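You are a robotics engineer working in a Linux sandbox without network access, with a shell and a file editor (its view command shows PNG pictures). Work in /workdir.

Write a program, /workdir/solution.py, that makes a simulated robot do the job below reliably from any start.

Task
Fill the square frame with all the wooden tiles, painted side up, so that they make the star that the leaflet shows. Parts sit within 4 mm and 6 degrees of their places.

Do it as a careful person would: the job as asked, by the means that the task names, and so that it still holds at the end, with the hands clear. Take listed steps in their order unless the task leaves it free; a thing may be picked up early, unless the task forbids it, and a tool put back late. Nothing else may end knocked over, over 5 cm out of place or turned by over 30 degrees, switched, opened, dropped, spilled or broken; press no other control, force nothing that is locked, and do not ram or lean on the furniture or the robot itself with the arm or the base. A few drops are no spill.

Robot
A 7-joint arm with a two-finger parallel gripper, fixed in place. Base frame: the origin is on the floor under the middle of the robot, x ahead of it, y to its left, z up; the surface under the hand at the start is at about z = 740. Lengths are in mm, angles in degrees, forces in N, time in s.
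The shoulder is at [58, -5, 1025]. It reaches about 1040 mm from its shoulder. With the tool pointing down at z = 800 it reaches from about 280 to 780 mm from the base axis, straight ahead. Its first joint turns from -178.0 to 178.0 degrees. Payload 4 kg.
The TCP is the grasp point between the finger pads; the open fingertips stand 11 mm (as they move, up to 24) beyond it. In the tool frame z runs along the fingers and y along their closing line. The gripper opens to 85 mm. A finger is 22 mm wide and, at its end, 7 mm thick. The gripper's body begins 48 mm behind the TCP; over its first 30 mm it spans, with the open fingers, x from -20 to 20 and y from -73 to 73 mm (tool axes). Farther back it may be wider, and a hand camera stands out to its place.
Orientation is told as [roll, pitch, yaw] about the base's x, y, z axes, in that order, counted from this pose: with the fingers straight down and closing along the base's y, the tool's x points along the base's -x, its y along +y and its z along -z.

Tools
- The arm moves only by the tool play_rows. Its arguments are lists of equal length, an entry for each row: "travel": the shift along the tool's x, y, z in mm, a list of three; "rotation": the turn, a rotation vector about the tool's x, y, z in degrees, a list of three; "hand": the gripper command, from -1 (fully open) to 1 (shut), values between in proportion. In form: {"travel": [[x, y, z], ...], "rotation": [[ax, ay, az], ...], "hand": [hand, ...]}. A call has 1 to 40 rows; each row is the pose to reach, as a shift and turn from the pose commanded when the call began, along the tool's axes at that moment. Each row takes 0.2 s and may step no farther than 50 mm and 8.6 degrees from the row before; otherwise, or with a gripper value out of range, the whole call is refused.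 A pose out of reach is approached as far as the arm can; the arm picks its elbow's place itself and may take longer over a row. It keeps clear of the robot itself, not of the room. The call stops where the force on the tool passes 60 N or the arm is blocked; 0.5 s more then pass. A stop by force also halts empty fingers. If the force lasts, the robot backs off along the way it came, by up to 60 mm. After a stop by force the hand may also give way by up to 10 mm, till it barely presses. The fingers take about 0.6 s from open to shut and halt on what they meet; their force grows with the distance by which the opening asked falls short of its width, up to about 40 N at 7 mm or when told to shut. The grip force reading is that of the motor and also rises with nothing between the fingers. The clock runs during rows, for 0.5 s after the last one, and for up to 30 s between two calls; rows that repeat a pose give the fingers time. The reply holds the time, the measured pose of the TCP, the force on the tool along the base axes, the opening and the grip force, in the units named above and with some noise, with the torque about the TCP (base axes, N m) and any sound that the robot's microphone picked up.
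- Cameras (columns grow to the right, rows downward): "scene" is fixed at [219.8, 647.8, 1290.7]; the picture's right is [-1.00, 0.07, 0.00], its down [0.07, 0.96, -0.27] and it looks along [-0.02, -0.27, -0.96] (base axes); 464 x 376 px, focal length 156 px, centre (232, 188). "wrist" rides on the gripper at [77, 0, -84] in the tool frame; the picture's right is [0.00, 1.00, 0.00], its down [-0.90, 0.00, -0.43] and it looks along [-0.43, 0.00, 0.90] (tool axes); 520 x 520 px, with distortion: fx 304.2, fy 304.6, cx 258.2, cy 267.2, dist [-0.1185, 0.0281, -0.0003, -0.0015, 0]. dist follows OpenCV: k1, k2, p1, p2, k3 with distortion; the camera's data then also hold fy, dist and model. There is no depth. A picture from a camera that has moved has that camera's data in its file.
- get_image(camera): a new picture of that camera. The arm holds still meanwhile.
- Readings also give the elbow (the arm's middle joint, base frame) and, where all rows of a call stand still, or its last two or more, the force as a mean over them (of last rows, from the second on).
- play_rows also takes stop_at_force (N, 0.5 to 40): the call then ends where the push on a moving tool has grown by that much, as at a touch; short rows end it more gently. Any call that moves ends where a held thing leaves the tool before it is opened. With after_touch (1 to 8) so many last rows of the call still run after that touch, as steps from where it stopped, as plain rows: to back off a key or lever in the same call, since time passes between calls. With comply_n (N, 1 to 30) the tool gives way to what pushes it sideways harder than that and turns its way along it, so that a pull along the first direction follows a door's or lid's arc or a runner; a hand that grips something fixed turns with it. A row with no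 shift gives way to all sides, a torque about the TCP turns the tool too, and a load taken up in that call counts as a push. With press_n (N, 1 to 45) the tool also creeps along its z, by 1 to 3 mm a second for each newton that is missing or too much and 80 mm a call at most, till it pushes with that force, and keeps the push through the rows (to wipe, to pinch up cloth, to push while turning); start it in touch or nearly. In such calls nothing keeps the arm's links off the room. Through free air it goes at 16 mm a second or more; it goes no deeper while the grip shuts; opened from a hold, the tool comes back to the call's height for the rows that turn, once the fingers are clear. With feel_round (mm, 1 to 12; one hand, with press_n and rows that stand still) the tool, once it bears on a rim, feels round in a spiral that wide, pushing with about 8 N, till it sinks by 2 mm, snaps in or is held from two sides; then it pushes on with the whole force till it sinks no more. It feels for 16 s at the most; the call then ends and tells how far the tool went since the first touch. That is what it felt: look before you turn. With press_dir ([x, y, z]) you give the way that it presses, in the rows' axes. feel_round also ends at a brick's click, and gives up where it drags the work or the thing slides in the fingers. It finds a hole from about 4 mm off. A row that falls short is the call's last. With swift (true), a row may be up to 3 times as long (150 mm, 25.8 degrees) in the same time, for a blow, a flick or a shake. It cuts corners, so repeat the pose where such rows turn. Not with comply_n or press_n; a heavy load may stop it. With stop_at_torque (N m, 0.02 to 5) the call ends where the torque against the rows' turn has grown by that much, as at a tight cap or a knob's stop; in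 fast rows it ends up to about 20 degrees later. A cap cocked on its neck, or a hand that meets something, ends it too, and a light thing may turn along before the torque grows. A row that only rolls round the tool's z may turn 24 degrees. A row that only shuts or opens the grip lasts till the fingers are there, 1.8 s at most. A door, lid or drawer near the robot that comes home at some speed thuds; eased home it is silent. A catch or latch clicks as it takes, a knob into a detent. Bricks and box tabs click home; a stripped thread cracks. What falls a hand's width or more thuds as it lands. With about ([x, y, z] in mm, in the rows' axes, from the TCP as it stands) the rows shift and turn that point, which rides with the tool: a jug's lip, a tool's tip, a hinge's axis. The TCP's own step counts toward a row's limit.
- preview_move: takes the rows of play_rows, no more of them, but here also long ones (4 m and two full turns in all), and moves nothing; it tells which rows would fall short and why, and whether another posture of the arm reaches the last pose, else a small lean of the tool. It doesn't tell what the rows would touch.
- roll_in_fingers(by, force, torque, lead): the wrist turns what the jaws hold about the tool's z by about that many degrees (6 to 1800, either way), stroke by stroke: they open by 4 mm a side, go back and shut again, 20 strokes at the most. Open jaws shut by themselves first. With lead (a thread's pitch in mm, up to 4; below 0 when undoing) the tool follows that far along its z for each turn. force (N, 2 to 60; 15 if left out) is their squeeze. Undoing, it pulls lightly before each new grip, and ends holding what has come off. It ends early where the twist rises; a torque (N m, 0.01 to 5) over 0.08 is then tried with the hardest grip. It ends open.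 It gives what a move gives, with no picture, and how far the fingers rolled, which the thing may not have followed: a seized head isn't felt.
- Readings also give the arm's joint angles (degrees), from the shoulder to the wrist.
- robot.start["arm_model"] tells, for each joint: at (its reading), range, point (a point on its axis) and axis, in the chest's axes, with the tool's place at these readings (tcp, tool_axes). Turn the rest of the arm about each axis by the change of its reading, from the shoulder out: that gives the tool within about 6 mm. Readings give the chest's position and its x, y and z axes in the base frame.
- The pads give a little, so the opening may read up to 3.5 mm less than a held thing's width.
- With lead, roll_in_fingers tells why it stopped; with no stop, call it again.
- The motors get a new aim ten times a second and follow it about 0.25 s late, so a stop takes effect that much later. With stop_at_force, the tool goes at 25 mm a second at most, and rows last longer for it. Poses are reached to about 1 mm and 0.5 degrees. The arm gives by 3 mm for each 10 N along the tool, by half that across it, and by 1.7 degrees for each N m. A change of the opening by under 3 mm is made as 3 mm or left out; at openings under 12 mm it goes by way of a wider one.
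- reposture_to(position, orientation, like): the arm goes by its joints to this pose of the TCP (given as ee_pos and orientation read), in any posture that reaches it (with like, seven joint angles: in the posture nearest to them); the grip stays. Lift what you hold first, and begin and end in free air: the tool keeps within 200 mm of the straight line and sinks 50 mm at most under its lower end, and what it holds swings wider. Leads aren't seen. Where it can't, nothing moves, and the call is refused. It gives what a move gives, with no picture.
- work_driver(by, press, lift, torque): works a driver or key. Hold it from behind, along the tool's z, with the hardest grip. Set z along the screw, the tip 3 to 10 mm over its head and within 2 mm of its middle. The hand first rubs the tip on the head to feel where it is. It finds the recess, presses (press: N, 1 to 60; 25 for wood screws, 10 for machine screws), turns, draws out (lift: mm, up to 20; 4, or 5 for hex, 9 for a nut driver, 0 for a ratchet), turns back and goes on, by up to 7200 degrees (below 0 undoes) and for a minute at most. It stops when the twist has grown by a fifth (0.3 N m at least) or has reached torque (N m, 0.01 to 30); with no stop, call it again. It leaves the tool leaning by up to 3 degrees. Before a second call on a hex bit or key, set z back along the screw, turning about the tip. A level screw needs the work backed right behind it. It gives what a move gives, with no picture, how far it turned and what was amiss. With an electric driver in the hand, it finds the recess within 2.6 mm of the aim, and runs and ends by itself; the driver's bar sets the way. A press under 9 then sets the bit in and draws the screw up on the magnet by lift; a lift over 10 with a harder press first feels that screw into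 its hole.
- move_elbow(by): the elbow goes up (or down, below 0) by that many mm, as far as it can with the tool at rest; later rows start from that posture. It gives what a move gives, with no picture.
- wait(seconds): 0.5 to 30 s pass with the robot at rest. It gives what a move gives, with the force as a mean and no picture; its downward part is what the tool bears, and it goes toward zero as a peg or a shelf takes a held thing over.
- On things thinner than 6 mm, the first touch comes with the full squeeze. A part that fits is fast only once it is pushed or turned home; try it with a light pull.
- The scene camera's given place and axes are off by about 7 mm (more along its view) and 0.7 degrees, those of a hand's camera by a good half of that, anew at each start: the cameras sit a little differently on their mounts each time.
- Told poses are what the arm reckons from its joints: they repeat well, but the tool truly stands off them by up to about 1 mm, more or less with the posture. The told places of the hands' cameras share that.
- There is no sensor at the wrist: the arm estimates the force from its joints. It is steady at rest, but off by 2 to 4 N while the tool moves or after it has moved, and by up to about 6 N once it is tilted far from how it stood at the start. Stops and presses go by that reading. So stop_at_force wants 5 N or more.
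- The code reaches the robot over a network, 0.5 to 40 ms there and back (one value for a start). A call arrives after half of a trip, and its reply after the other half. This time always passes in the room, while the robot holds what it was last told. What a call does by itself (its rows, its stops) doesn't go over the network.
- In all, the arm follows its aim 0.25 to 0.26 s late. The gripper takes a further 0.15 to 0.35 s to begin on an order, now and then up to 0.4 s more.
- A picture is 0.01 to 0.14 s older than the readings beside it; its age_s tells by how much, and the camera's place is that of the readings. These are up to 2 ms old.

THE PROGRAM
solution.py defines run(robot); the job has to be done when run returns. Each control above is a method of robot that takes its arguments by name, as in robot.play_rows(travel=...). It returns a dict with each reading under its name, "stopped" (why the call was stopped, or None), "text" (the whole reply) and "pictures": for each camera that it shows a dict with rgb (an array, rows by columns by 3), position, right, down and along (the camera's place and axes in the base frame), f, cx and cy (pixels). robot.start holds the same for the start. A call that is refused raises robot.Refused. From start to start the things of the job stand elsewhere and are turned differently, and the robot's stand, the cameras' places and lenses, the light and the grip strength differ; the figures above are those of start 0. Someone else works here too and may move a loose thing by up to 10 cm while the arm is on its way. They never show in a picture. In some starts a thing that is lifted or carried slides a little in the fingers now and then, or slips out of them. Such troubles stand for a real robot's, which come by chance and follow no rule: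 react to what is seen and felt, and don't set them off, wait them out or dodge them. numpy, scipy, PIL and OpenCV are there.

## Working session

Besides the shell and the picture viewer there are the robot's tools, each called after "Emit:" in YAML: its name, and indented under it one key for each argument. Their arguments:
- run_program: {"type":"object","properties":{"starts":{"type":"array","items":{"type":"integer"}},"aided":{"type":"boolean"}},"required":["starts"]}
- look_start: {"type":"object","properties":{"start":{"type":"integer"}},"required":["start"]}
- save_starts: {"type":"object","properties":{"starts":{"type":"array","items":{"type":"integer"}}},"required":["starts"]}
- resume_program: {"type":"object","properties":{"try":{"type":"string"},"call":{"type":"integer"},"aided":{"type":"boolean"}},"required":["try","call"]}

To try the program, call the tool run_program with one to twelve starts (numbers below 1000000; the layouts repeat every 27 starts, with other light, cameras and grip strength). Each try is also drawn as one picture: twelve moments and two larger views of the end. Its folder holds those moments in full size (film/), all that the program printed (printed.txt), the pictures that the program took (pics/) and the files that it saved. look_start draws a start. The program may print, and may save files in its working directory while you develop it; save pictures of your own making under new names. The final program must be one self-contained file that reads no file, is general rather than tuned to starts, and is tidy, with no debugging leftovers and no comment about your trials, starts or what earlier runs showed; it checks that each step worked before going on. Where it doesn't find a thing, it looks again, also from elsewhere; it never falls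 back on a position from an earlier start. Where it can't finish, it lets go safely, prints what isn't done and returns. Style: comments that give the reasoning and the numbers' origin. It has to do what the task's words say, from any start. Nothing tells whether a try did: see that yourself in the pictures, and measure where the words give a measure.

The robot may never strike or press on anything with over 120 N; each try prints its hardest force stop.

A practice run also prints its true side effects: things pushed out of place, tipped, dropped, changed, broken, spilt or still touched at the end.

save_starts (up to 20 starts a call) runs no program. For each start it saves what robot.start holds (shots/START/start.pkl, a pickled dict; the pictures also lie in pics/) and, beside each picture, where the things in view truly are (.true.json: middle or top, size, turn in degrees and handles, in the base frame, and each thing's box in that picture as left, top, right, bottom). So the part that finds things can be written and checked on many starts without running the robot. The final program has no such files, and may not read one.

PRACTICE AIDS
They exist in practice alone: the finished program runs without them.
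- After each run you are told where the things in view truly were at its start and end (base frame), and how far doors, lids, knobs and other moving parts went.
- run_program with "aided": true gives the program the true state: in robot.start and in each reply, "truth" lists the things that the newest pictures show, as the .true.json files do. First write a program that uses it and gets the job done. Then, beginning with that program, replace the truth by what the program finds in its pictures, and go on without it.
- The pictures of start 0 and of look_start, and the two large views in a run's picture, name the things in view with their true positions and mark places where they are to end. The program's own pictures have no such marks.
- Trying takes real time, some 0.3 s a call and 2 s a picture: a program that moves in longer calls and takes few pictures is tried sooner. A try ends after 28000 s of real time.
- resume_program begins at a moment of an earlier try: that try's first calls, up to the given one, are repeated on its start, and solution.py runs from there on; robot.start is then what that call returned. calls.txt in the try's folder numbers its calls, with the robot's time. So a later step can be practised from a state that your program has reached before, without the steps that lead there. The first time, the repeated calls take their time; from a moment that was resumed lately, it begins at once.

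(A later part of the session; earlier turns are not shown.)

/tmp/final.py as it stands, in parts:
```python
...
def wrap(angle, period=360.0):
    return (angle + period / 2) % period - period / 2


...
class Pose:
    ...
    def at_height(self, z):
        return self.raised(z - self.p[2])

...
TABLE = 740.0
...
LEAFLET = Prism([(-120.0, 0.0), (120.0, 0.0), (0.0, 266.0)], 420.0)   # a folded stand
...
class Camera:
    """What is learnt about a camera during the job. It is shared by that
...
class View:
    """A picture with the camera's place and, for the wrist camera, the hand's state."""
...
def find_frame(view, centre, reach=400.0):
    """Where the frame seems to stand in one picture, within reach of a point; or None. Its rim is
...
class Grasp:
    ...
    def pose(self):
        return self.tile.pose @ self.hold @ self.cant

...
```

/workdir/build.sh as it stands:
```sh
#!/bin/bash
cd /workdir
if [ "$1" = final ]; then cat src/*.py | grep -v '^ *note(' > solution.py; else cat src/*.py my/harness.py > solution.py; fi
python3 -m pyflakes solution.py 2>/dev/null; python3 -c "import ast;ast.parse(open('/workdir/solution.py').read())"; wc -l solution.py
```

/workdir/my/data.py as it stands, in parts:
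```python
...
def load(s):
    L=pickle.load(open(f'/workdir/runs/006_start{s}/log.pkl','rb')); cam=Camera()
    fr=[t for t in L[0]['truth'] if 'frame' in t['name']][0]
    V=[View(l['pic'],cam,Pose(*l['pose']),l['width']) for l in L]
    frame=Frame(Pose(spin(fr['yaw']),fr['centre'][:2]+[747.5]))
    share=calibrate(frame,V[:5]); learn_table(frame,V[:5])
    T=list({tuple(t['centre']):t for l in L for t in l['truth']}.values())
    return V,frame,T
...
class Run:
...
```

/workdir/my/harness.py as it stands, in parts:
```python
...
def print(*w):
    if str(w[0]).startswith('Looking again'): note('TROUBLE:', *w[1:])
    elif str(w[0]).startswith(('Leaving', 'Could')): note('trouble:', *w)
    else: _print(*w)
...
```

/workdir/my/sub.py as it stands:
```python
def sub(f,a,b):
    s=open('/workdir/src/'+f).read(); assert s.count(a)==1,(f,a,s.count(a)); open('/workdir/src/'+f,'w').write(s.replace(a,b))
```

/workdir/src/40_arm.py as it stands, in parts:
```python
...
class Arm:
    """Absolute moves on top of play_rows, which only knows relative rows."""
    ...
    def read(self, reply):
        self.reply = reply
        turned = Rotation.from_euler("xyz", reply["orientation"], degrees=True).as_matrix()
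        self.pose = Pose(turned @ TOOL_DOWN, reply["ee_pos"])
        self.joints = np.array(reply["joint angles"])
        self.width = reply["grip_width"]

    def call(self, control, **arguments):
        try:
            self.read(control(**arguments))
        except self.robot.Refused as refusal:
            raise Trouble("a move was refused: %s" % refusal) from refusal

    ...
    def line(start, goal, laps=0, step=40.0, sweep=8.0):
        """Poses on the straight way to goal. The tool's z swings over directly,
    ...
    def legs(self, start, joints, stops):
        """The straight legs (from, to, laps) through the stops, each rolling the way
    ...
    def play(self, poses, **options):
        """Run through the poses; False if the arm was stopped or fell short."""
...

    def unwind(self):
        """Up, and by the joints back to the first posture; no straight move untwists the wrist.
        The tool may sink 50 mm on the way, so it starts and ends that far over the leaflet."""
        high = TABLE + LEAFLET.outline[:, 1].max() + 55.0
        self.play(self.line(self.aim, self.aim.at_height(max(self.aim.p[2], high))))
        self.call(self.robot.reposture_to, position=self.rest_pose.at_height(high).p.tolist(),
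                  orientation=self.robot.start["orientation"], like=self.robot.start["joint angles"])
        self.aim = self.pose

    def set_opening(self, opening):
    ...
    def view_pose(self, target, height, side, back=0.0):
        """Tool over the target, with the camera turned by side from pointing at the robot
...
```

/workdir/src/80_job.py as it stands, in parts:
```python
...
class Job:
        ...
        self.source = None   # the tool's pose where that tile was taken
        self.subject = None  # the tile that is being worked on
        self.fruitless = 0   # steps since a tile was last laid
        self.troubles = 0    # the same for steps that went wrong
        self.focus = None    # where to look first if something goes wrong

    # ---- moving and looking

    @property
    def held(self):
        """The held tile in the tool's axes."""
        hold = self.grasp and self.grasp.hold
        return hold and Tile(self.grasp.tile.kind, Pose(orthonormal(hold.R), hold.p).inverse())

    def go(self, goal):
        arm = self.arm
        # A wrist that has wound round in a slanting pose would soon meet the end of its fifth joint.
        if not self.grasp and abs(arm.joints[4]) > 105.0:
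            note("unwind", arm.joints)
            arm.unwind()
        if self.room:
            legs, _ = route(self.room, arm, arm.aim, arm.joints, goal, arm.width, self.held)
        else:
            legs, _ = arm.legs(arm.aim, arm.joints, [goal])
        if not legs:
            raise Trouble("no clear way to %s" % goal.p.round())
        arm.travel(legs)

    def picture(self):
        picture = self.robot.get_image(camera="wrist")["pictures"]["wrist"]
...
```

View /workdir/runs/024_start316/film.png

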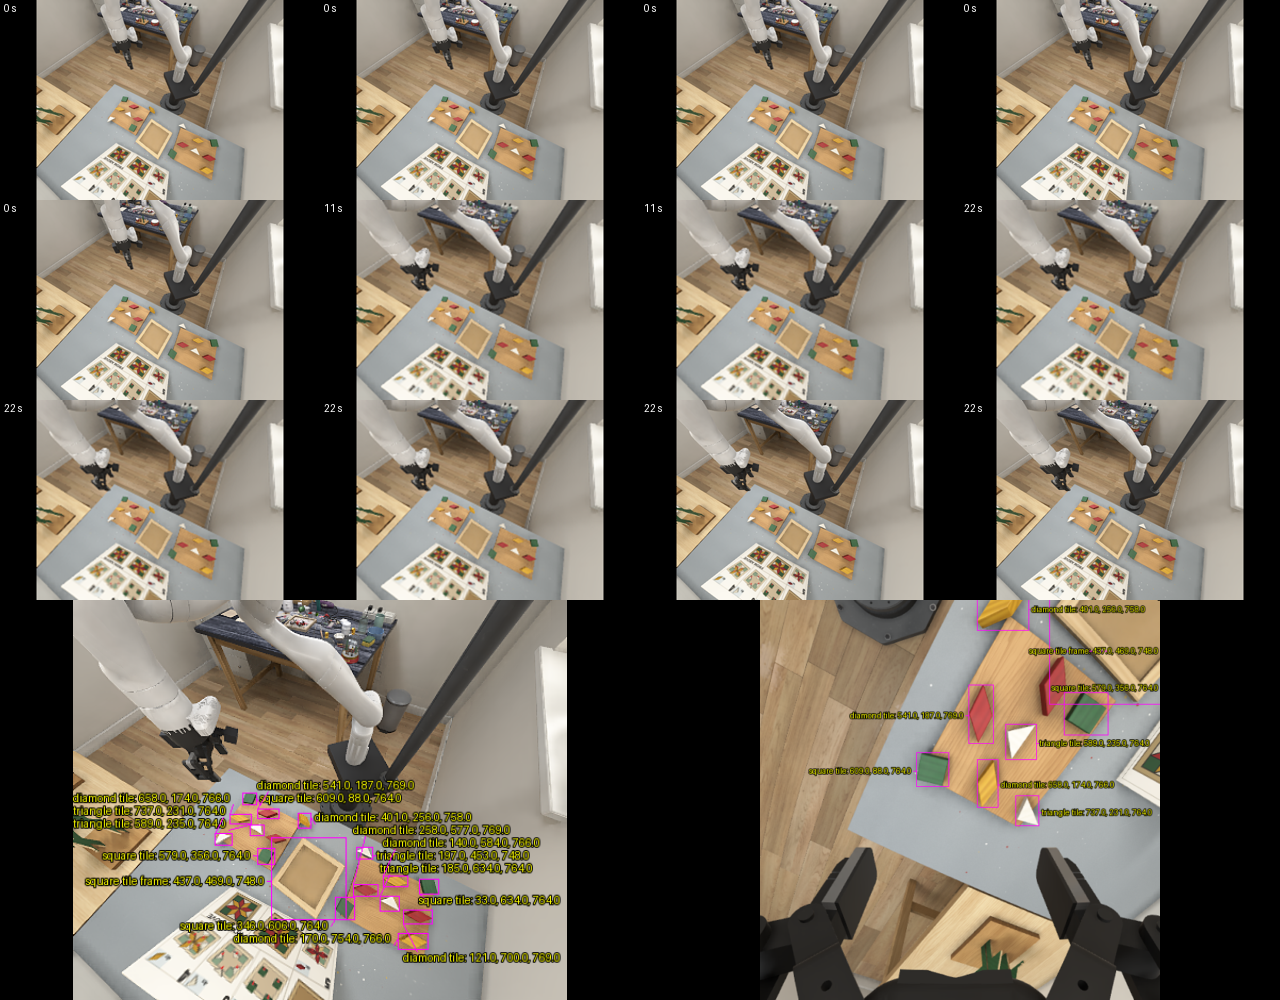

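```bash
cd /workdir && python3 - <<'E'
exec(open('/workdir/my/sub.py').read())
sub('40_arm.py','''    def unwind(self):
        """Up, and by the joints back to the first posture; no straight move untwists the wrist.
        The tool may sink 50 mm on the way, so it starts and ends that far over the leaflet."""
        high = TABLE + LEAFLET.outline[:, 1].max() + 55.0
        self.play(self.line(self.aim, self.aim.at_height(max(self.aim.p[2], high))))
        self.call(self.robot.reposture_to, position=self.rest_pose.at_height(high).p.tolist(),
                  orientation=self.robot.start["orientation"], like=self.robot.start["joint angles"])
        self.aim = self.pose
''','''    @property
    def wound(self):
        """Is the shoulder or the wrist turned so far round that it would soon meet the end of a joint?"""
        return abs(wrap(self.joints[0] - self.azimuth(self.pose.p))) > 90.0 or abs(self.joints[4]) > 105.0

    def unwind(self):
        """Up, and by the joints to a plain posture, elbow up, where the hand first stood; no straight
        move does that. The tool may sink 50 mm on the way, so it starts and ends that far over the leaflet."""
        high, azimuth = TABLE + LEAFLET.outline[:, 1].max() + 55.0, float(self.azimuth(self.rest_pose.p))
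        self.play(self.line(self.aim, self.aim.at_height(max(self.aim.p[2], high))))
        self.call(self.robot.reposture_to, position=self.rest_pose.at_height(high).p.tolist(),
                  orientation=[0.0, 0.0, azimuth - 90.0], like=[azimuth, 20.0, 0.0, 85.0, 0.0, 75.0, 90.0])
        self.aim = self.pose
''')
sub('80_job.py','''        # A wrist that has wound round in a slanting pose would soon meet the end of its fifth joint.
        if not self.grasp and abs(arm.joints[4]) > 105.0:''','''        if arm.wound and not self.grasp:''')
E
./build.sh dev
```

```text
2115 solution.py
```

Emit:
save_starts:
  starts: [400,401,402,403,404,405,406,407,408,409,410,411,412,413,414,415,416,417,418,419]

```text
shots/400: start.pkl, pics/000_scene.true.json, pics/000_wrist.true.json
shots/401: start.pkl, pics/000_scene.true.json, pics/000_wrist.true.json
shots/402: start.pkl, pics/000_scene.true.json, pics/000_wrist.true.json
shots/403: start.pkl, pics/000_scene.true.json, pics/000_wrist.true.json
shots/404: start.pkl, pics/000_scene.true.json, pics/000_wrist.true.json
shots/405: start.pkl, pics/000_scene.true.json, pics/000_wrist.true.json
shots/406: start.pkl, pics/000_scene.true.json, pics/000_wrist.true.json
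shots/407: start.pkl, pics/000_scene.true.json, pics/000_wrist.true.json
shots/408: start.pkl, pics/000_scene.true.json, pics/000_wrist.true.json
shots/409: start.pkl, pics/000_scene.true.json, pics/000_wrist.true.json
shots/410: start.pkl, pics/000_scene.true.json, pics/000_wrist.true.json
shots/411: start.pkl, pics/000_scene.true.json, pics/000_wrist.true.json
shots/412: start.pkl, pics/000_scene.true.json, pics/000_wrist.true.json
shots/413: start.pkl, pics/000_scene.true.json, pics/000_wrist.true.json
shots/414: start.pkl, pics/000_scene.true.json, pics/000_wrist.true.json
shots/415: start.pkl, pics/000_scene.true.json, pics/000_wrist.true.json
shots/416: start.pkl, pics/000_scene.true.json, pics/000_wrist.true.json
shots/417: start.pkl, pics/000_scene.true.json, pics/000_wrist.true.json
shots/418: start.pkl, pics/000_scene.true.json, pics/000_wrist.true.json
shots/419: start.pkl, pics/000_scene.true.json, pics/000_wrist.true.json
```

Emit:
save_starts:
  starts: [420,421,422,423,424,425,426,427,428,429,430,431,432,433,434,435,436,437,438,439]

```text
shots/420: start.pkl, pics/000_scene.true.json, pics/000_wrist.true.json
shots/421: start.pkl, pics/000_scene.true.json, pics/000_wrist.true.json
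shots/422: start.pkl, pics/000_scene.true.json, pics/000_wrist.true.json
shots/423: start.pkl, pics/000_scene.true.json, pics/000_wrist.true.json
shots/424: start.pkl, pics/000_scene.true.json, pics/000_wrist.true.json
shots/425: start.pkl, pics/000_scene.true.json, pics/000_wrist.true.json
shots/426: start.pkl, pics/000_scene.true.json, pics/000_wrist.true.json
shots/427: start.pkl, pics/000_scene.true.json, pics/000_wrist.true.json
shots/428: start.pkl, pics/000_scene.true.json, pics/000_wrist.true.json
shots/429: start.pkl, pics/000_scene.true.json, pics/000_wrist.true.json
shots/430: start.pkl, pics/000_scene.true.json, pics/000_wrist.true.json
shots/431: start.pkl, pics/000_scene.true.json, pics/000_wrist.true.json
shots/432: start.pkl, pics/000_scene.true.json, pics/000_wrist.true.json
shots/433: start.pkl, pics/000_scene.true.json, pics/000_wrist.true.json
shots/434: start.pkl, pics/000_scene.true.json, pics/000_wrist.true.json
shots/435: start.pkl, pics/000_scene.true.json, pics/000_wrist.true.json
shots/436: start.pkl, pics/000_scene.true.json, pics/000_wrist.true.json
shots/437: start.pkl, pics/000_scene.true.json, pics/000_wrist.true.json
shots/438: start.pkl, pics/000_scene.true.json, pics/000_wrist.true.json
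shots/439: start.pkl, pics/000_scene.true.json, pics/000_wrist.true.json
```

Emit:
save_starts:
  starts: [440,441,442,443,444,445,446,447,448,449,450,451,452,453,454,455,456,457,458,459]

```text
shots/440: start.pkl, pics/000_scene.true.json, pics/000_wrist.true.json
shots/441: start.pkl, pics/000_scene.true.json, pics/000_wrist.true.json
shots/442: start.pkl, pics/000_scene.true.json, pics/000_wrist.true.json
shots/443: start.pkl, pics/000_scene.true.json, pics/000_wrist.true.json
shots/444: start.pkl, pics/000_scene.true.json, pics/000_wrist.true.json
shots/445: start.pkl, pics/000_scene.true.json, pics/000_wrist.true.json
shots/446: start.pkl, pics/000_scene.true.json, pics/000_wrist.true.json
shots/447: start.pkl, pics/000_scene.true.json, pics/000_wrist.true.json
shots/448: start.pkl, pics/000_scene.true.json, pics/000_wrist.true.json
shots/449: start.pkl, pics/000_scene.true.json, pics/000_wrist.true.json
shots/450: start.pkl, pics/000_scene.true.json, pics/000_wrist.true.json
shots/451: start.pkl, pics/000_scene.true.json, pics/000_wrist.true.json
shots/452: start.pkl, pics/000_scene.true.json, pics/000_wrist.true.json
shots/453: start.pkl, pics/000_scene.true.json, pics/000_wrist.true.json
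shots/454: start.pkl, pics/000_scene.true.json, pics/000_wrist.true.json
shots/455: start.pkl, pics/000_scene.true.json, pics/000_wrist.true.json
shots/456: start.pkl, pics/000_scene.true.json, pics/000_wrist.true.json
shots/457: start.pkl, pics/000_scene.true.json, pics/000_wrist.true.json
shots/458: start.pkl, pics/000_scene.true.json, pics/000_wrist.true.json
shots/459: start.pkl, pics/000_scene.true.json, pics/000_wrist.true.json
```

Emit:
save_starts:
  starts: [460,461,462,463,464,465,466,467,468,469,470,471,472,473,474,475,476,477,478,479]

```text
shots/460: start.pkl, pics/000_scene.true.json, pics/000_wrist.true.json
shots/461: start.pkl, pics/000_scene.true.json, pics/000_wrist.true.json
shots/462: start.pkl, pics/000_scene.true.json, pics/000_wrist.true.json
shots/463: start.pkl, pics/000_scene.true.json, pics/000_wrist.true.json
shots/464: start.pkl, pics/000_scene.true.json, pics/000_wrist.true.json
shots/465: start.pkl, pics/000_scene.true.json, pics/000_wrist.true.json
shots/466: start.pkl, pics/000_scene.true.json, pics/000_wrist.true.json
shots/467: start.pkl, pics/000_scene.true.json, pics/000_wrist.true.json
shots/468: start.pkl, pics/000_scene.true.json, pics/000_wrist.true.json
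shots/469: start.pkl, pics/000_scene.true.json, pics/000_wrist.true.json
shots/470: start.pkl, pics/000_scene.true.json, pics/000_wrist.true.json
shots/471: start.pkl, pics/000_scene.true.json, pics/000_wrist.true.json
shots/472: start.pkl, pics/000_scene.true.json, pics/000_wrist.true.json
shots/473: start.pkl, pics/000_scene.true.json, pics/000_wrist.true.json
shots/474: start.pkl, pics/000_scene.true.json, pics/000_wrist.true.json
shots/475: start.pkl, pics/000_scene.true.json, pics/000_wrist.true.json
shots/476: start.pkl, pics/000_scene.true.json, pics/000_wrist.true.json
shots/477: start.pkl, pics/000_scene.true.json, pics/000_wrist.true.json
shots/478: start.pkl, pics/000_scene.true.json, pics/000_wrist.true.json
shots/479: start.pkl, pics/000_scene.true.json, pics/000_wrist.true.json
```

Emit:
save_starts:
  starts: [480,481,482,483,484,485,486,487,488,489,490,491,492,493,494,495,496,497,498,499]

```text
shots/480: start.pkl, pics/000_scene.true.json, pics/000_wrist.true.json
shots/481: start.pkl, pics/000_scene.true.json, pics/000_wrist.true.json
shots/482: start.pkl, pics/000_scene.true.json, pics/000_wrist.true.json
shots/483: start.pkl, pics/000_scene.true.json, pics/000_wrist.true.json
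shots/484: start.pkl, pics/000_scene.true.json, pics/000_wrist.true.json
shots/485: start.pkl, pics/000_scene.true.json, pics/000_wrist.true.json
shots/486: start.pkl, pics/000_scene.true.json, pics/000_wrist.true.json
shots/487: start.pkl, pics/000_scene.true.json, pics/000_wrist.true.json
shots/488: start.pkl, pics/000_scene.true.json, pics/000_wrist.true.json
shots/489: start.pkl, pics/000_scene.true.json, pics/000_wrist.true.json
shots/490: start.pkl, pics/000_scene.true.json, pics/000_wrist.true.json
shots/491: start.pkl, pics/000_scene.true.json, pics/000_wrist.true.json
shots/492: start.pkl, pics/000_scene.true.json, pics/000_wrist.true.json
shots/493: start.pkl, pics/000_scene.true.json, pics/000_wrist.true.json
shots/494: start.pkl, pics/000_scene.true.json, pics/000_wrist.true.json
shots/495: start.pkl, pics/000_scene.true.json, pics/000_wrist.true.json
shots/496: start.pkl, pics/000_scene.true.json, pics/000_wrist.true.json
shots/497: start.pkl, pics/000_scene.true.json, pics/000_wrist.true.json
shots/498: start.pkl, pics/000_scene.true.json, pics/000_wrist.true.json
shots/499: start.pkl, pics/000_scene.true.json, pics/000_wrist.true.json
```

```bash
cd /workdir && cat > /tmp/s1.py <<'E'
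exec(open('/workdir/my/data.py').read())
note=lambda *w: None
from multiprocessing import Pool
def one(k):
    cv2.setNumThreads(1)
    s=pickle.load(open(f'/workdir/shots/{k}/start.pkl','rb'))
    class R: start=s
    arm=Arm(R); j=arm.joints
    v=View(s['pictures']['scene'],Camera())
    T=json.load(open(f'/workdir/shots/{k}/pics/000_scene.true.json')); T=T if isinstance(T,list) else list(T.values())[0]
    fr=[t for t in T if 'frame' in t['name']]
    seen=find_frame(v,arm.shoulder,arm.REACH+40)
    err=seen and fr and np.linalg.norm(seen.p[:2]-fr[0]['centre'][:2])
    ok=None
    if fr:
        p=np.array(fr[0]['centre']); stops=[arm.view_pose(p,260,-30)]+[arm.view_pose(p,h,sd) for h,sd in ((150,-30),(120,-115),(150,-205),(120,-295))]
        ok=arm.legs(arm.aim,j,stops)[0] is not None
    odd=arm.wound or j[1]<3 or j[5]<30 or abs(j[2])>100 or j[6]<0 or abs(j[4])>50
    if odd or not ok or not seen or not err or err>15: return k,j,arm.wound,ok,seen and seen.p,err,np.array(s['ee_pos'])
with Pool(4) as P:
    for r in P.map(one,range(400,500)):
        if r: print(*r)
E
nproc; python3 /tmp/s1.py
```

```text
2multiprocessing.pool.RemoteTraceback: 
"""
Traceback (most recent call last):
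  File "/tmp/s1.py", line 11, in one
    fr=[t for t in T if 'frame' in t['name']]
                   ^
TypeError: 'float' object is not iterable
"""

The above exception was the direct cause of the following exception:

Traceback (most recent call last):
  File "/tmp/s1.py", line 21, in <module>
    for r in P.map(one,range(400,500)):
             ~~~~~^^^^^^^^^^^^^^^^^^^^
TypeError: 'float' object is not iterable
```

```bash
cd /workdir && cat > /tmp/r1.py <<'E'
exec(open('/workdir/my/data.py').read())
r=Run('024_start312')
for n in list(range(367,374))+list(range(387,394))+list(range(409,415))+list(range(432,438)):
    name,kw,c=r.calls[n-1]
    if name=='play_rows': print(n,len(kw['hand']),np.array(c['ee_pos']),np.array(c['orientation']),c['grip_width'],np.array(c['contact_force']),c['stopped'],c.get('sound',''))
import os; print(sorted(os.listdir(r.dir+'/pics'))[:5],len(os.listdir(r.dir+'/pics')))
print([ (n,list(r.calls[n-1][2]['pictures'])) for n in range(367,375)])
E
python3 /tmp/r1.py
```

```text
368 16 [212.1 607.5 835.3] [-59.9  26.3 -95.2] 27.2 [-2.2  2.1 -1.7] None 
369 5 [212.6 606.9 816.1] [-59.3  26.5 -95.4] 27.2 [-1.6  1.3 -1.6] None 
370 7 [212.7 606.8 805.6] [-59.5  26.5 -95.5] 27.2 [-0.2  1.8 -0.1] None 
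371 1 [212.5 606.9 804.2] [-59.5  26.5 -95.5] 33.9 [-1.   1.6 -1.8] None 
372 7 [253.4 592.1 813.6] [-59.5  26.5 -95.4] 33.9 [-0.5  1.6 -1.9] None 
373 1 [253.4 592.1 813.4] [-59.5  26.5 -95.4] 85.1 [-0.2  1.8 -1.3] None 
388 13 [189.6 591.7 836.6] [ -62.    27.  -156.5] 27.2 [-0.6 -3.  -1.4] None 
389 5 [189.3 591.8 816.7] [ -61.9   26.9 -156.4] 27.2 [-1.  -1.2 -0.7] None 
390 7 [189.  591.4 807. ] [ -62.4   27.2 -156.5] 27.2 [-2.2 -2.6  2.8] None 
391 1 [189.6 591.3 805. ] [ -62.5   27.3 -156.6] 33.9 [-0.8 -1.9 -2.3] None 
392 6 [197.2 548.3 813.2] [ -62.5   27.3 -156.7] 33.9 [-0.2 -0.8 -1.4] None 
393 1 [197.  548.7 813.7] [ -62.5   27.3 -156.6] 85.1 [-1.6 -2.  -1.5] None 
410 13 [181.3 593.1 837. ] [ 56.9 -25.6 -34.2] 27.2 [-2.1 -3.1  0.1] None 
411 6 [182.  592.7 816.4] [ 56.8 -25.6 -34.2] 27.2 [-2.3 -2.9 -0.1] None 
412 7 [182.  593.4 807.1] [ 57.  -25.5 -34.4] 27.2 [-1.7 -4.2  2.5] None 
413 1 [182.1 593.5 805.6] [ 56.8 -26.  -34.3] 33.9 [-2.1 -4.5  2.5] None 
414 7 [149.2 564.6 815.3] [ 56.8 -26.  -34.2] 33.9 [-1.7 -3.8  0.2] None 
433 13 [ 92.3 565.6 838.1] [ 61.9  27.1 -43.4] 27.2 [-1.9 -3.3  0.3] None 
434 6 [ 92.8 565.6 818. ] [ 62.4  27.  -43.2] 27.2 [-1.7 -2.6 -0.4] None 
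435 7 [ 93.  565.3 806.7] [ 62.4  27.  -43.2] 27.2 [-2.  -3.5  0.6] None 
436 1 [ 93.  565.3 806.7] [ 62.4  27.  -43.2] 33.9 [-2.2 -3.5  0.7] None 
437 6 [ 71.3 528.2 814.9] [ 62.4  27.  -43.2] 33.9 [-1.7 -2.6  0. ] None 
['000_scene.json', '000_scene.png', '000_wrist.json', '000_wrist.png', '001_scene.json'] 270
[(367, ['wrist']), (368, []), (369, []), (370, []), (371, []), (372, []), (373, []), (374, [])]
```

```bash
cd /workdir && python3 -c "
import json; T=json.load(open('shots/400/pics/000_scene.true.json')); print({k:(v if not isinstance(v,list) else v[:1]) for k,v in T.items()})" | cut -c1-500; sed -i "s/list(T.values())\[0\]/[x for x in T.values() if isinstance(x,list) and (not x or isinstance(x[0],dict))][0]/; s/Pool(4)/Pool(2)/" /tmp/s1.py; python3 /tmp/s1.py
```

```text
{'time_s': 0.0, 'things': [{'name': 'square tile frame', 'centre': [431.0, 475.0, 748.0], 'size': [204.0, 204.0, 16.0], 'yaw': 37.0, 'tilt': 0, 'foot_top_z': [740.0, 755.0], 'box': [162, 154, 229, 219]}]}
402 [78.  20.9 -4.6 87.8  1.7 71.3 97.1] False True [400.72 429.67 755.46] 17.333382586435448 [ 126.9  442.2 1007.8]
404 [ 73.2  19.   -5.3  83.4   1.8  77.6 101.4] False True [362.62 519.79 752.45] 19.37962649883408 [ 158.8  432.  1046.3]
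420 [ 77.1  21.   -0.7  90.5   0.3  68.5 102.1] False True [344.86 494.37 757.32] 30.22598215392263 [154.4 433.2 993.1]
421 [ -1.6  19.7 -38.1  97.6  13.1  67.2 139.9] False True [404.21 429.43 762.6 ] 17.221671958518073 [415.8 181.4 992. ]
424 [129.4 -41.8  87.7  97.1  42.   86.1 134. ] True False [435.92 472.71 753.63] 3.8638112441830885 [ 459.8   23.2 1017. ]
427 [-26.9  36.5 -57.6  77.3  30.5  82.3 150.8] False True [438.81 489.97 747.13] 16.88135101445631 [ 544.6   38.6 1017.9]
428 [127.9 -44.8  80.5  96.2  44.1  92.2 131.2] True False [424.96 448.06 747.63] 17.21530283791099 [ 450.8   16.  1034.9]
431 [ -5.1  24.1 -42.6  88.8  16.8  73.6 140.2] False True [362.45 548.63 758.4 ] 16.386346300913814 [ 454.8  176.2 1014.3]
437 [-22.   24.6 -61.2  90.9  21.8  77.6 138.3] False True [313.7  515.48 749.79] 16.105210263930495 [ 438.8  138.6 1035.2]
453 [-31.1  35.3 -53.5  79.9  28.3  78.7 157.4] False True [564.28 171.89 750.61] 16.266674107086626 [ 543.4   -5.7 1003. ]
456 [ 31.3  26.1  -9.4  71.3   4.1  82.8 139.8] False True [413.95 437.82 747.67] 15.873636143957647 [ 454.3  298.  1055.2]
460 [-35.5  23.2 -63.3  86.9  20.8  82.8 151.4] False True [639.96 212.5  761.49] 337.1761800203048 [ 456.3   54.7 1067.1]
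463 [ 52.9  15.4  -1.7  83.1   0.5  81.5 125.4] False True [406.69 460.6  750.02] 16.89380194473055 [ 306.   343.1 1074.7]
466 [130.3 -44.3  84.7  88.1  44.3  95.  137.2] True False [456.27 450.47 754.01] 16.474195521432026 [ 482.6    2.9 1053.2]
474 [ 61.3  23.    7.7  78.5  -3.1  78.6 126.4] False True None None [ 322.   394.6 1040.1]
485 [ -0.2  17.2 -35.9  89.3  10.3  76.8 143.1] False True [338.92 549.92 750.33] 19.105510295144374 [ 422.2  182.4 1048. ]
487 [ 34.4  20.1  -6.1  78.4   2.2  81.5 139.5] False True [467.08 479.24 753.16] 19.513297554355262 [ 415.   283.8 1064.4]
490 [87.6 19.9 -1.2 79.2  0.5 80.8 91.3] False True [420.69 448.74 747.05] 16.42200327433232 [  71.8  454.1 1061.5]
492 [ 42.3  12.2  -3.3  89.6   0.7  78.2 134.4] False True [472.48 422.27 743.55] 16.415694918909452 [ 339.4  280.2 1062.8]
493 [-19.1  23.6 -60.5  89.3  20.8  79.2 136.8] False True [460.61 456.42 739.72] 22.88995605835262 [ 432.6  154.7 1046.3]
494 [  10.7   21.4   31.6   82.1  -11.2   79.6 -158.9] False True [451.21 369.16 751.37] 17.62996614834873 [ 505.6  -82.9 1048.5]
499 [ 50.2  22.7  -6.2  86.    2.5  71.4 123.3] False True [445.55 287.69 763.54] 253.55595640141888 [ 326.   373.7 1003.6]
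```

```bash
cd /workdir && cat > /tmp/r2.py <<'E'
exec(open('/workdir/my/data.py').read())
import os,re
# statistics of all set-downs that were meant to tip a tile
for d in sorted(glob.glob('/workdir/runs/02[234]*')+glob.glob('/workdir/runs/019*')):
    L=open(d+'/log.txt').read().split('\n')
    for i,l in enumerate(L):
        m=re.search(r'set down .* fall (\d+) cost ([\d.]+) \[(.*)\]',l)
        if m and int(m[1])>5:
            take=[x for x in L[:i] if '] take' in x][-1]; kind=take.split('take ')[1].split(' [')[0]; tilt=re.search(r'tilt (\d+)',take)[1]
            nxt=[x for x in L[i:] if '] take '+kind in x or 'tile? '+kind in x][:1]
            res=nxt and (re.search(r'tilt (\d+)',nxt[0]) or re.search(r'(\d+)$',nxt[0]))[1]
            dn=np.array(m[3].split(),float)
            print(kind[:3],'finger' if abs(dn[1])>0.4 else 'pitch','from',round(int(tilt)/90)*90,'->',round(int(res)/90)*90 if res else None)
E
python3 /tmp/r2.py | sort | uniq -c
```

```text
      5 red finger from 90 -> 180
      6 red finger from 90 -> 90
      5 red pitch from 180 -> 0
      1 red pitch from 180 -> 90
     11 whi finger from 90 -> 0
      2 whi pitch from 180 -> 0
     16 yel finger from 90 -> 0
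      1 yel finger from 90 -> 180
      1 yel pitch from 180 -> 0
```

```bash
cd /workdir && ls && wc -l src/* && cat build.sh && cat src/40_arm.py
```

```text
build.sh
my
pics
runs
shots
solution.py
src
src_before_tidy
src_v010
start0
   124 src/10_base.py
   110 src/20_shapes.py
    32 src/25_hand.py
   153 src/30_things.py
   171 src/40_arm.py
   210 src/50_view.py
   163 src/60_find.py
   303 src/65_tiles.py
   334 src/70_plan.py
   462 src/80_job.py
  2062 total
#!/bin/bash
cd /workdir
if [ "$1" = final ]; then cat src/*.py | grep -v '^ *note(' > solution.py; else cat src/*.py my/harness.py > solution.py; fi
python3 -m pyflakes solution.py 2>/dev/null; python3 -c "import ast;ast.parse(open('/workdir/solution.py').read())"; wc -l solution.py


# --------------------------------------------------------------------- arm

class Arm:
    """Absolute moves on top of play_rows, which only knows relative rows."""

    REACH = 718.0        # shoulder to wrist: 735 stretched, less a margin for a bent elbow
    HAND = 309.5         # wrist centre to TCP, from the arm model
    ROLL_LIMIT = 168.0   # the last joint ends at 175

    def __init__(self, robot):
        self.robot = robot
        model = robot.start["arm_model"]
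        chest = Pose(np.array(robot.start["chest axes"]).T, robot.start["chest position"])
        self.rest = np.array(model["at"])
        self.points = chest(model["point"])
        self.axes = unit(np.array(model["axis"]) @ chest.R.T)
        self.limits = np.array(model["range"])
        self.shoulder = np.r_[self.points[0, :2], self.points[1, 2]]
        self.read(robot.start)
        self.rest_pose = self.aim = self.pose
        self.opening = 85.0

    def read(self, reply):
        self.reply = reply
        turned = Rotation.from_euler("xyz", reply["orientation"], degrees=True).as_matrix()
        self.pose = Pose(turned @ TOOL_DOWN, reply["ee_pos"])
        self.joints = np.array(reply["joint angles"])
        self.width = reply["grip_width"]

    def call(self, control, **arguments):
        try:
            self.read(control(**arguments))
        except self.robot.Refused as refusal:
            raise Trouble("a move was refused: %s" % refusal) from refusal

    def azimuth(self, p):
        return heading((p - self.shoulder).T)

    def spare_reach(self, R, p):
        """How much farther from the shoulder the wrist centre could be, at one tool pose or many."""
        return self.REACH - np.linalg.norm(p - self.HAND * R[..., 2] - self.shoulder, axis=-1)

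    def awkward(self, R, p):
        """0 where the last joint is well inside its range, rising to 1 at its ends,
        which it meets when the camera points toward the robot."""
        side = heading(-R[..., 0].T) - self.azimuth(p)
        return np.clip(1.0 - np.abs(wrap(side - 15.0)) / 70.0, 0.0, 1.0)

    def forward(self, joints):
        """Tool pose and Jacobian (mm and degrees, per degree) at these joint angles."""
        chain, points, axes = Pose(), [], []
        for point, axis, angle in zip(self.points, self.axes, joints - self.rest):
            points.append(chain(point))
            axes.append(chain.R @ axis)
            R = turn(axis * angle)
            chain = chain @ Pose(R, point - R @ point)
        pose = chain @ self.rest_pose
        axes = np.array(axes)
        return pose, np.hstack([np.radians(np.cross(axes, pose.p - points)), axes]).T

    def excess(self, joints):
        """By how many degrees a joint is too near its end."""
        return np.maximum(self.limits[:, 0] - joints, joints - self.limits[:, 1]).max() + 175.0 - self.ROLL_LIMIT

    def follow(self, joints, poses):
        """Joint angles after following the poses with least motion, as the robot
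        does, and their worst excess on the way."""
        weight, excess = np.array([0.2, 0.2, 0.2, 1.0, 1.0, 1.0]), -np.inf
        for goal in poses:
            for _ in range(2):
                pose, J = self.forward(joints)
                J = J * weight[:, None]
                error = pose.step_to(goal) * weight
                joints = joints + J.T @ np.linalg.solve(J @ J.T + 1e-3 * np.eye(6), error)
            excess = max(excess, self.excess(joints))
        return joints, excess

    @staticmethod
    def line(start, goal, laps=0, step=40.0, sweep=8.0):
        """Poses on the straight way to goal. The tool's z swings over directly,
        while the roll about it takes the short way plus so many full turns.
        A row may step 50 mm and 8.6 degrees at most."""
        swing = shortest_turn(start.R[:, 2], goal.R[:, 2])
        roll = heading(((swing @ start.R).T @ goal.R)[:, 0]) + 360.0 * laps
        swing = turn_vector(swing)
        count = max(np.linalg.norm(goal.p - start.p) / step,
                    np.hypot(np.linalg.norm(swing), roll) / sweep, 1.0)
        parts = np.linspace(0.0, 1.0, int(np.ceil(count)) + 1)[1:]
        return [Pose(turn(swing * a) @ start.R @ spin(roll * a), start.p + (goal.p - start.p) * a)
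                for a in parts]

    def legs(self, start, joints, stops):
        """The straight legs (from, to, laps) through the stops, each rolling the way
        that keeps the last joint in range, and the joints at the end. None if there is none."""
        legs = []
        for goal in stops:
            end, excess = self.follow(joints, self.line(start, goal, 0, 80.0, 20.0))
            laps = int(np.sign(end[6])) if abs(end[6]) > self.ROLL_LIMIT else 0
            if laps:
                end, excess = self.follow(joints, self.line(start, goal, laps, 80.0, 20.0))
            if excess > max(self.excess(joints), 0.0) + 0.5 or self.spare_reach(goal.R, goal.p) < -3.0:
                return None, joints
            legs.append((start, goal, laps))
            start, joints = goal, end
        return legs, joints

    def play(self, poses, **options):
        """Run through the poses; False if the arm was stopped or fell short."""
        while poses:
            # A call has 40 rows at most; 20 rows of 8 degrees also stay below half a turn.
            far = any(np.trace(self.aim.R.T @ q.R) < -0.9 for q in poses[:40])
            count = 20 if far else 40
            part, poses = poses[:count], poses[count:]
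            rows = [self.aim.inverse() @ q for q in part]
            self.call(self.robot.play_rows, travel=[row.p.tolist() for row in rows],
                      rotation=[turn_vector(row.R).tolist() for row in rows],
                      hand=[1.0 - self.opening / 42.5] * len(rows), **options)
            if self.reply["stopped"] or "out of reach" in self.reply["text"]:
                self.aim = self.pose     # the robot then counts from where it got to
                if "left the tool" in (self.reply["stopped"] or ""):
                    self.call(self.robot.wait, seconds=0.5)   # for the fingers to shut, which shows them empty
                    raise Trouble("the tile has slipped out")
                return False
            self.aim = Pose(orthonormal(part[-1].R), part[-1].p)
        return True

    def travel(self, legs):
        """Move along legs in free air, or raise Trouble. A repeated row keeps each corner sharp."""
        poses = [pose for start, goal, laps in legs for pose in self.line(start, goal, laps) + [goal]]
        if not self.play(poses):
            raise Trouble("the arm did not get there: %s" % (self.reply["stopped"] or "out of reach"))
        # The joints stick by some 0.5 mm at random; only a lasting error is a drift of the aim.
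        self.aim = self.aim.nudged(0.3 * self.aim.step_to(self.pose))

    def creep(self, *stops, step=5.0, force=8.0):
        """Move slowly through the stops; False if the hand meets something on the way.
        The force reading is off by up to 4 N in motion, so it takes twice that to tell a touch."""
        poses = [pose for a, b in zip((self.aim,) + stops, stops) for pose in self.line(a, b, 0, step, step)]
        return self.play(poses + poses[-1:], stop_at_force=force)

    @property
    def wound(self):
        """Is the shoulder or the wrist turned so far round that it would soon meet the end of a joint?"""
        return abs(wrap(self.joints[0] - self.azimuth(self.pose.p))) > 90.0 or abs(self.joints[4]) > 105.0

    def unwind(self):
        """Up, and by the joints to a plain posture, elbow up, where the hand first stood; no straight
        move does that. The tool may sink 50 mm on the way, so it starts and ends that far over the leaflet."""
        high, azimuth = TABLE + LEAFLET.outline[:, 1].max() + 55.0, float(self.azimuth(self.rest_pose.p))
        self.play(self.line(self.aim, self.aim.at_height(max(self.aim.p[2], high))))
        self.call(self.robot.reposture_to, position=self.rest_pose.at_height(high).p.tolist(),
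                  orientation=[0.0, 0.0, azimuth - 90.0], like=[azimuth, 20.0, 0.0, 85.0, 0.0, 75.0, 90.0])
        self.aim = self.pose

    def set_opening(self, opening):
        if opening != self.opening:
            self.opening = opening
            self.play([self.aim])

    def view_pose(self, target, height, side, back=0.0):
        """Tool over the target, with the camera turned by side from pointing at the robot
        and drawn back by back; it leans in from the robot's side where it would not reach upright."""
        azimuth = self.azimuth(target)
        for lean in range(0, 50, 2):
            R = turn(along(azimuth - 90.0) * lean) @ spin(azimuth + side) @ TOOL_DOWN
            pose = Pose(R, target + R @ [back, 0.0, -height])
            if self.spare_reach(pose.R, pose.p) > 15.0:
                break
        return pose
```

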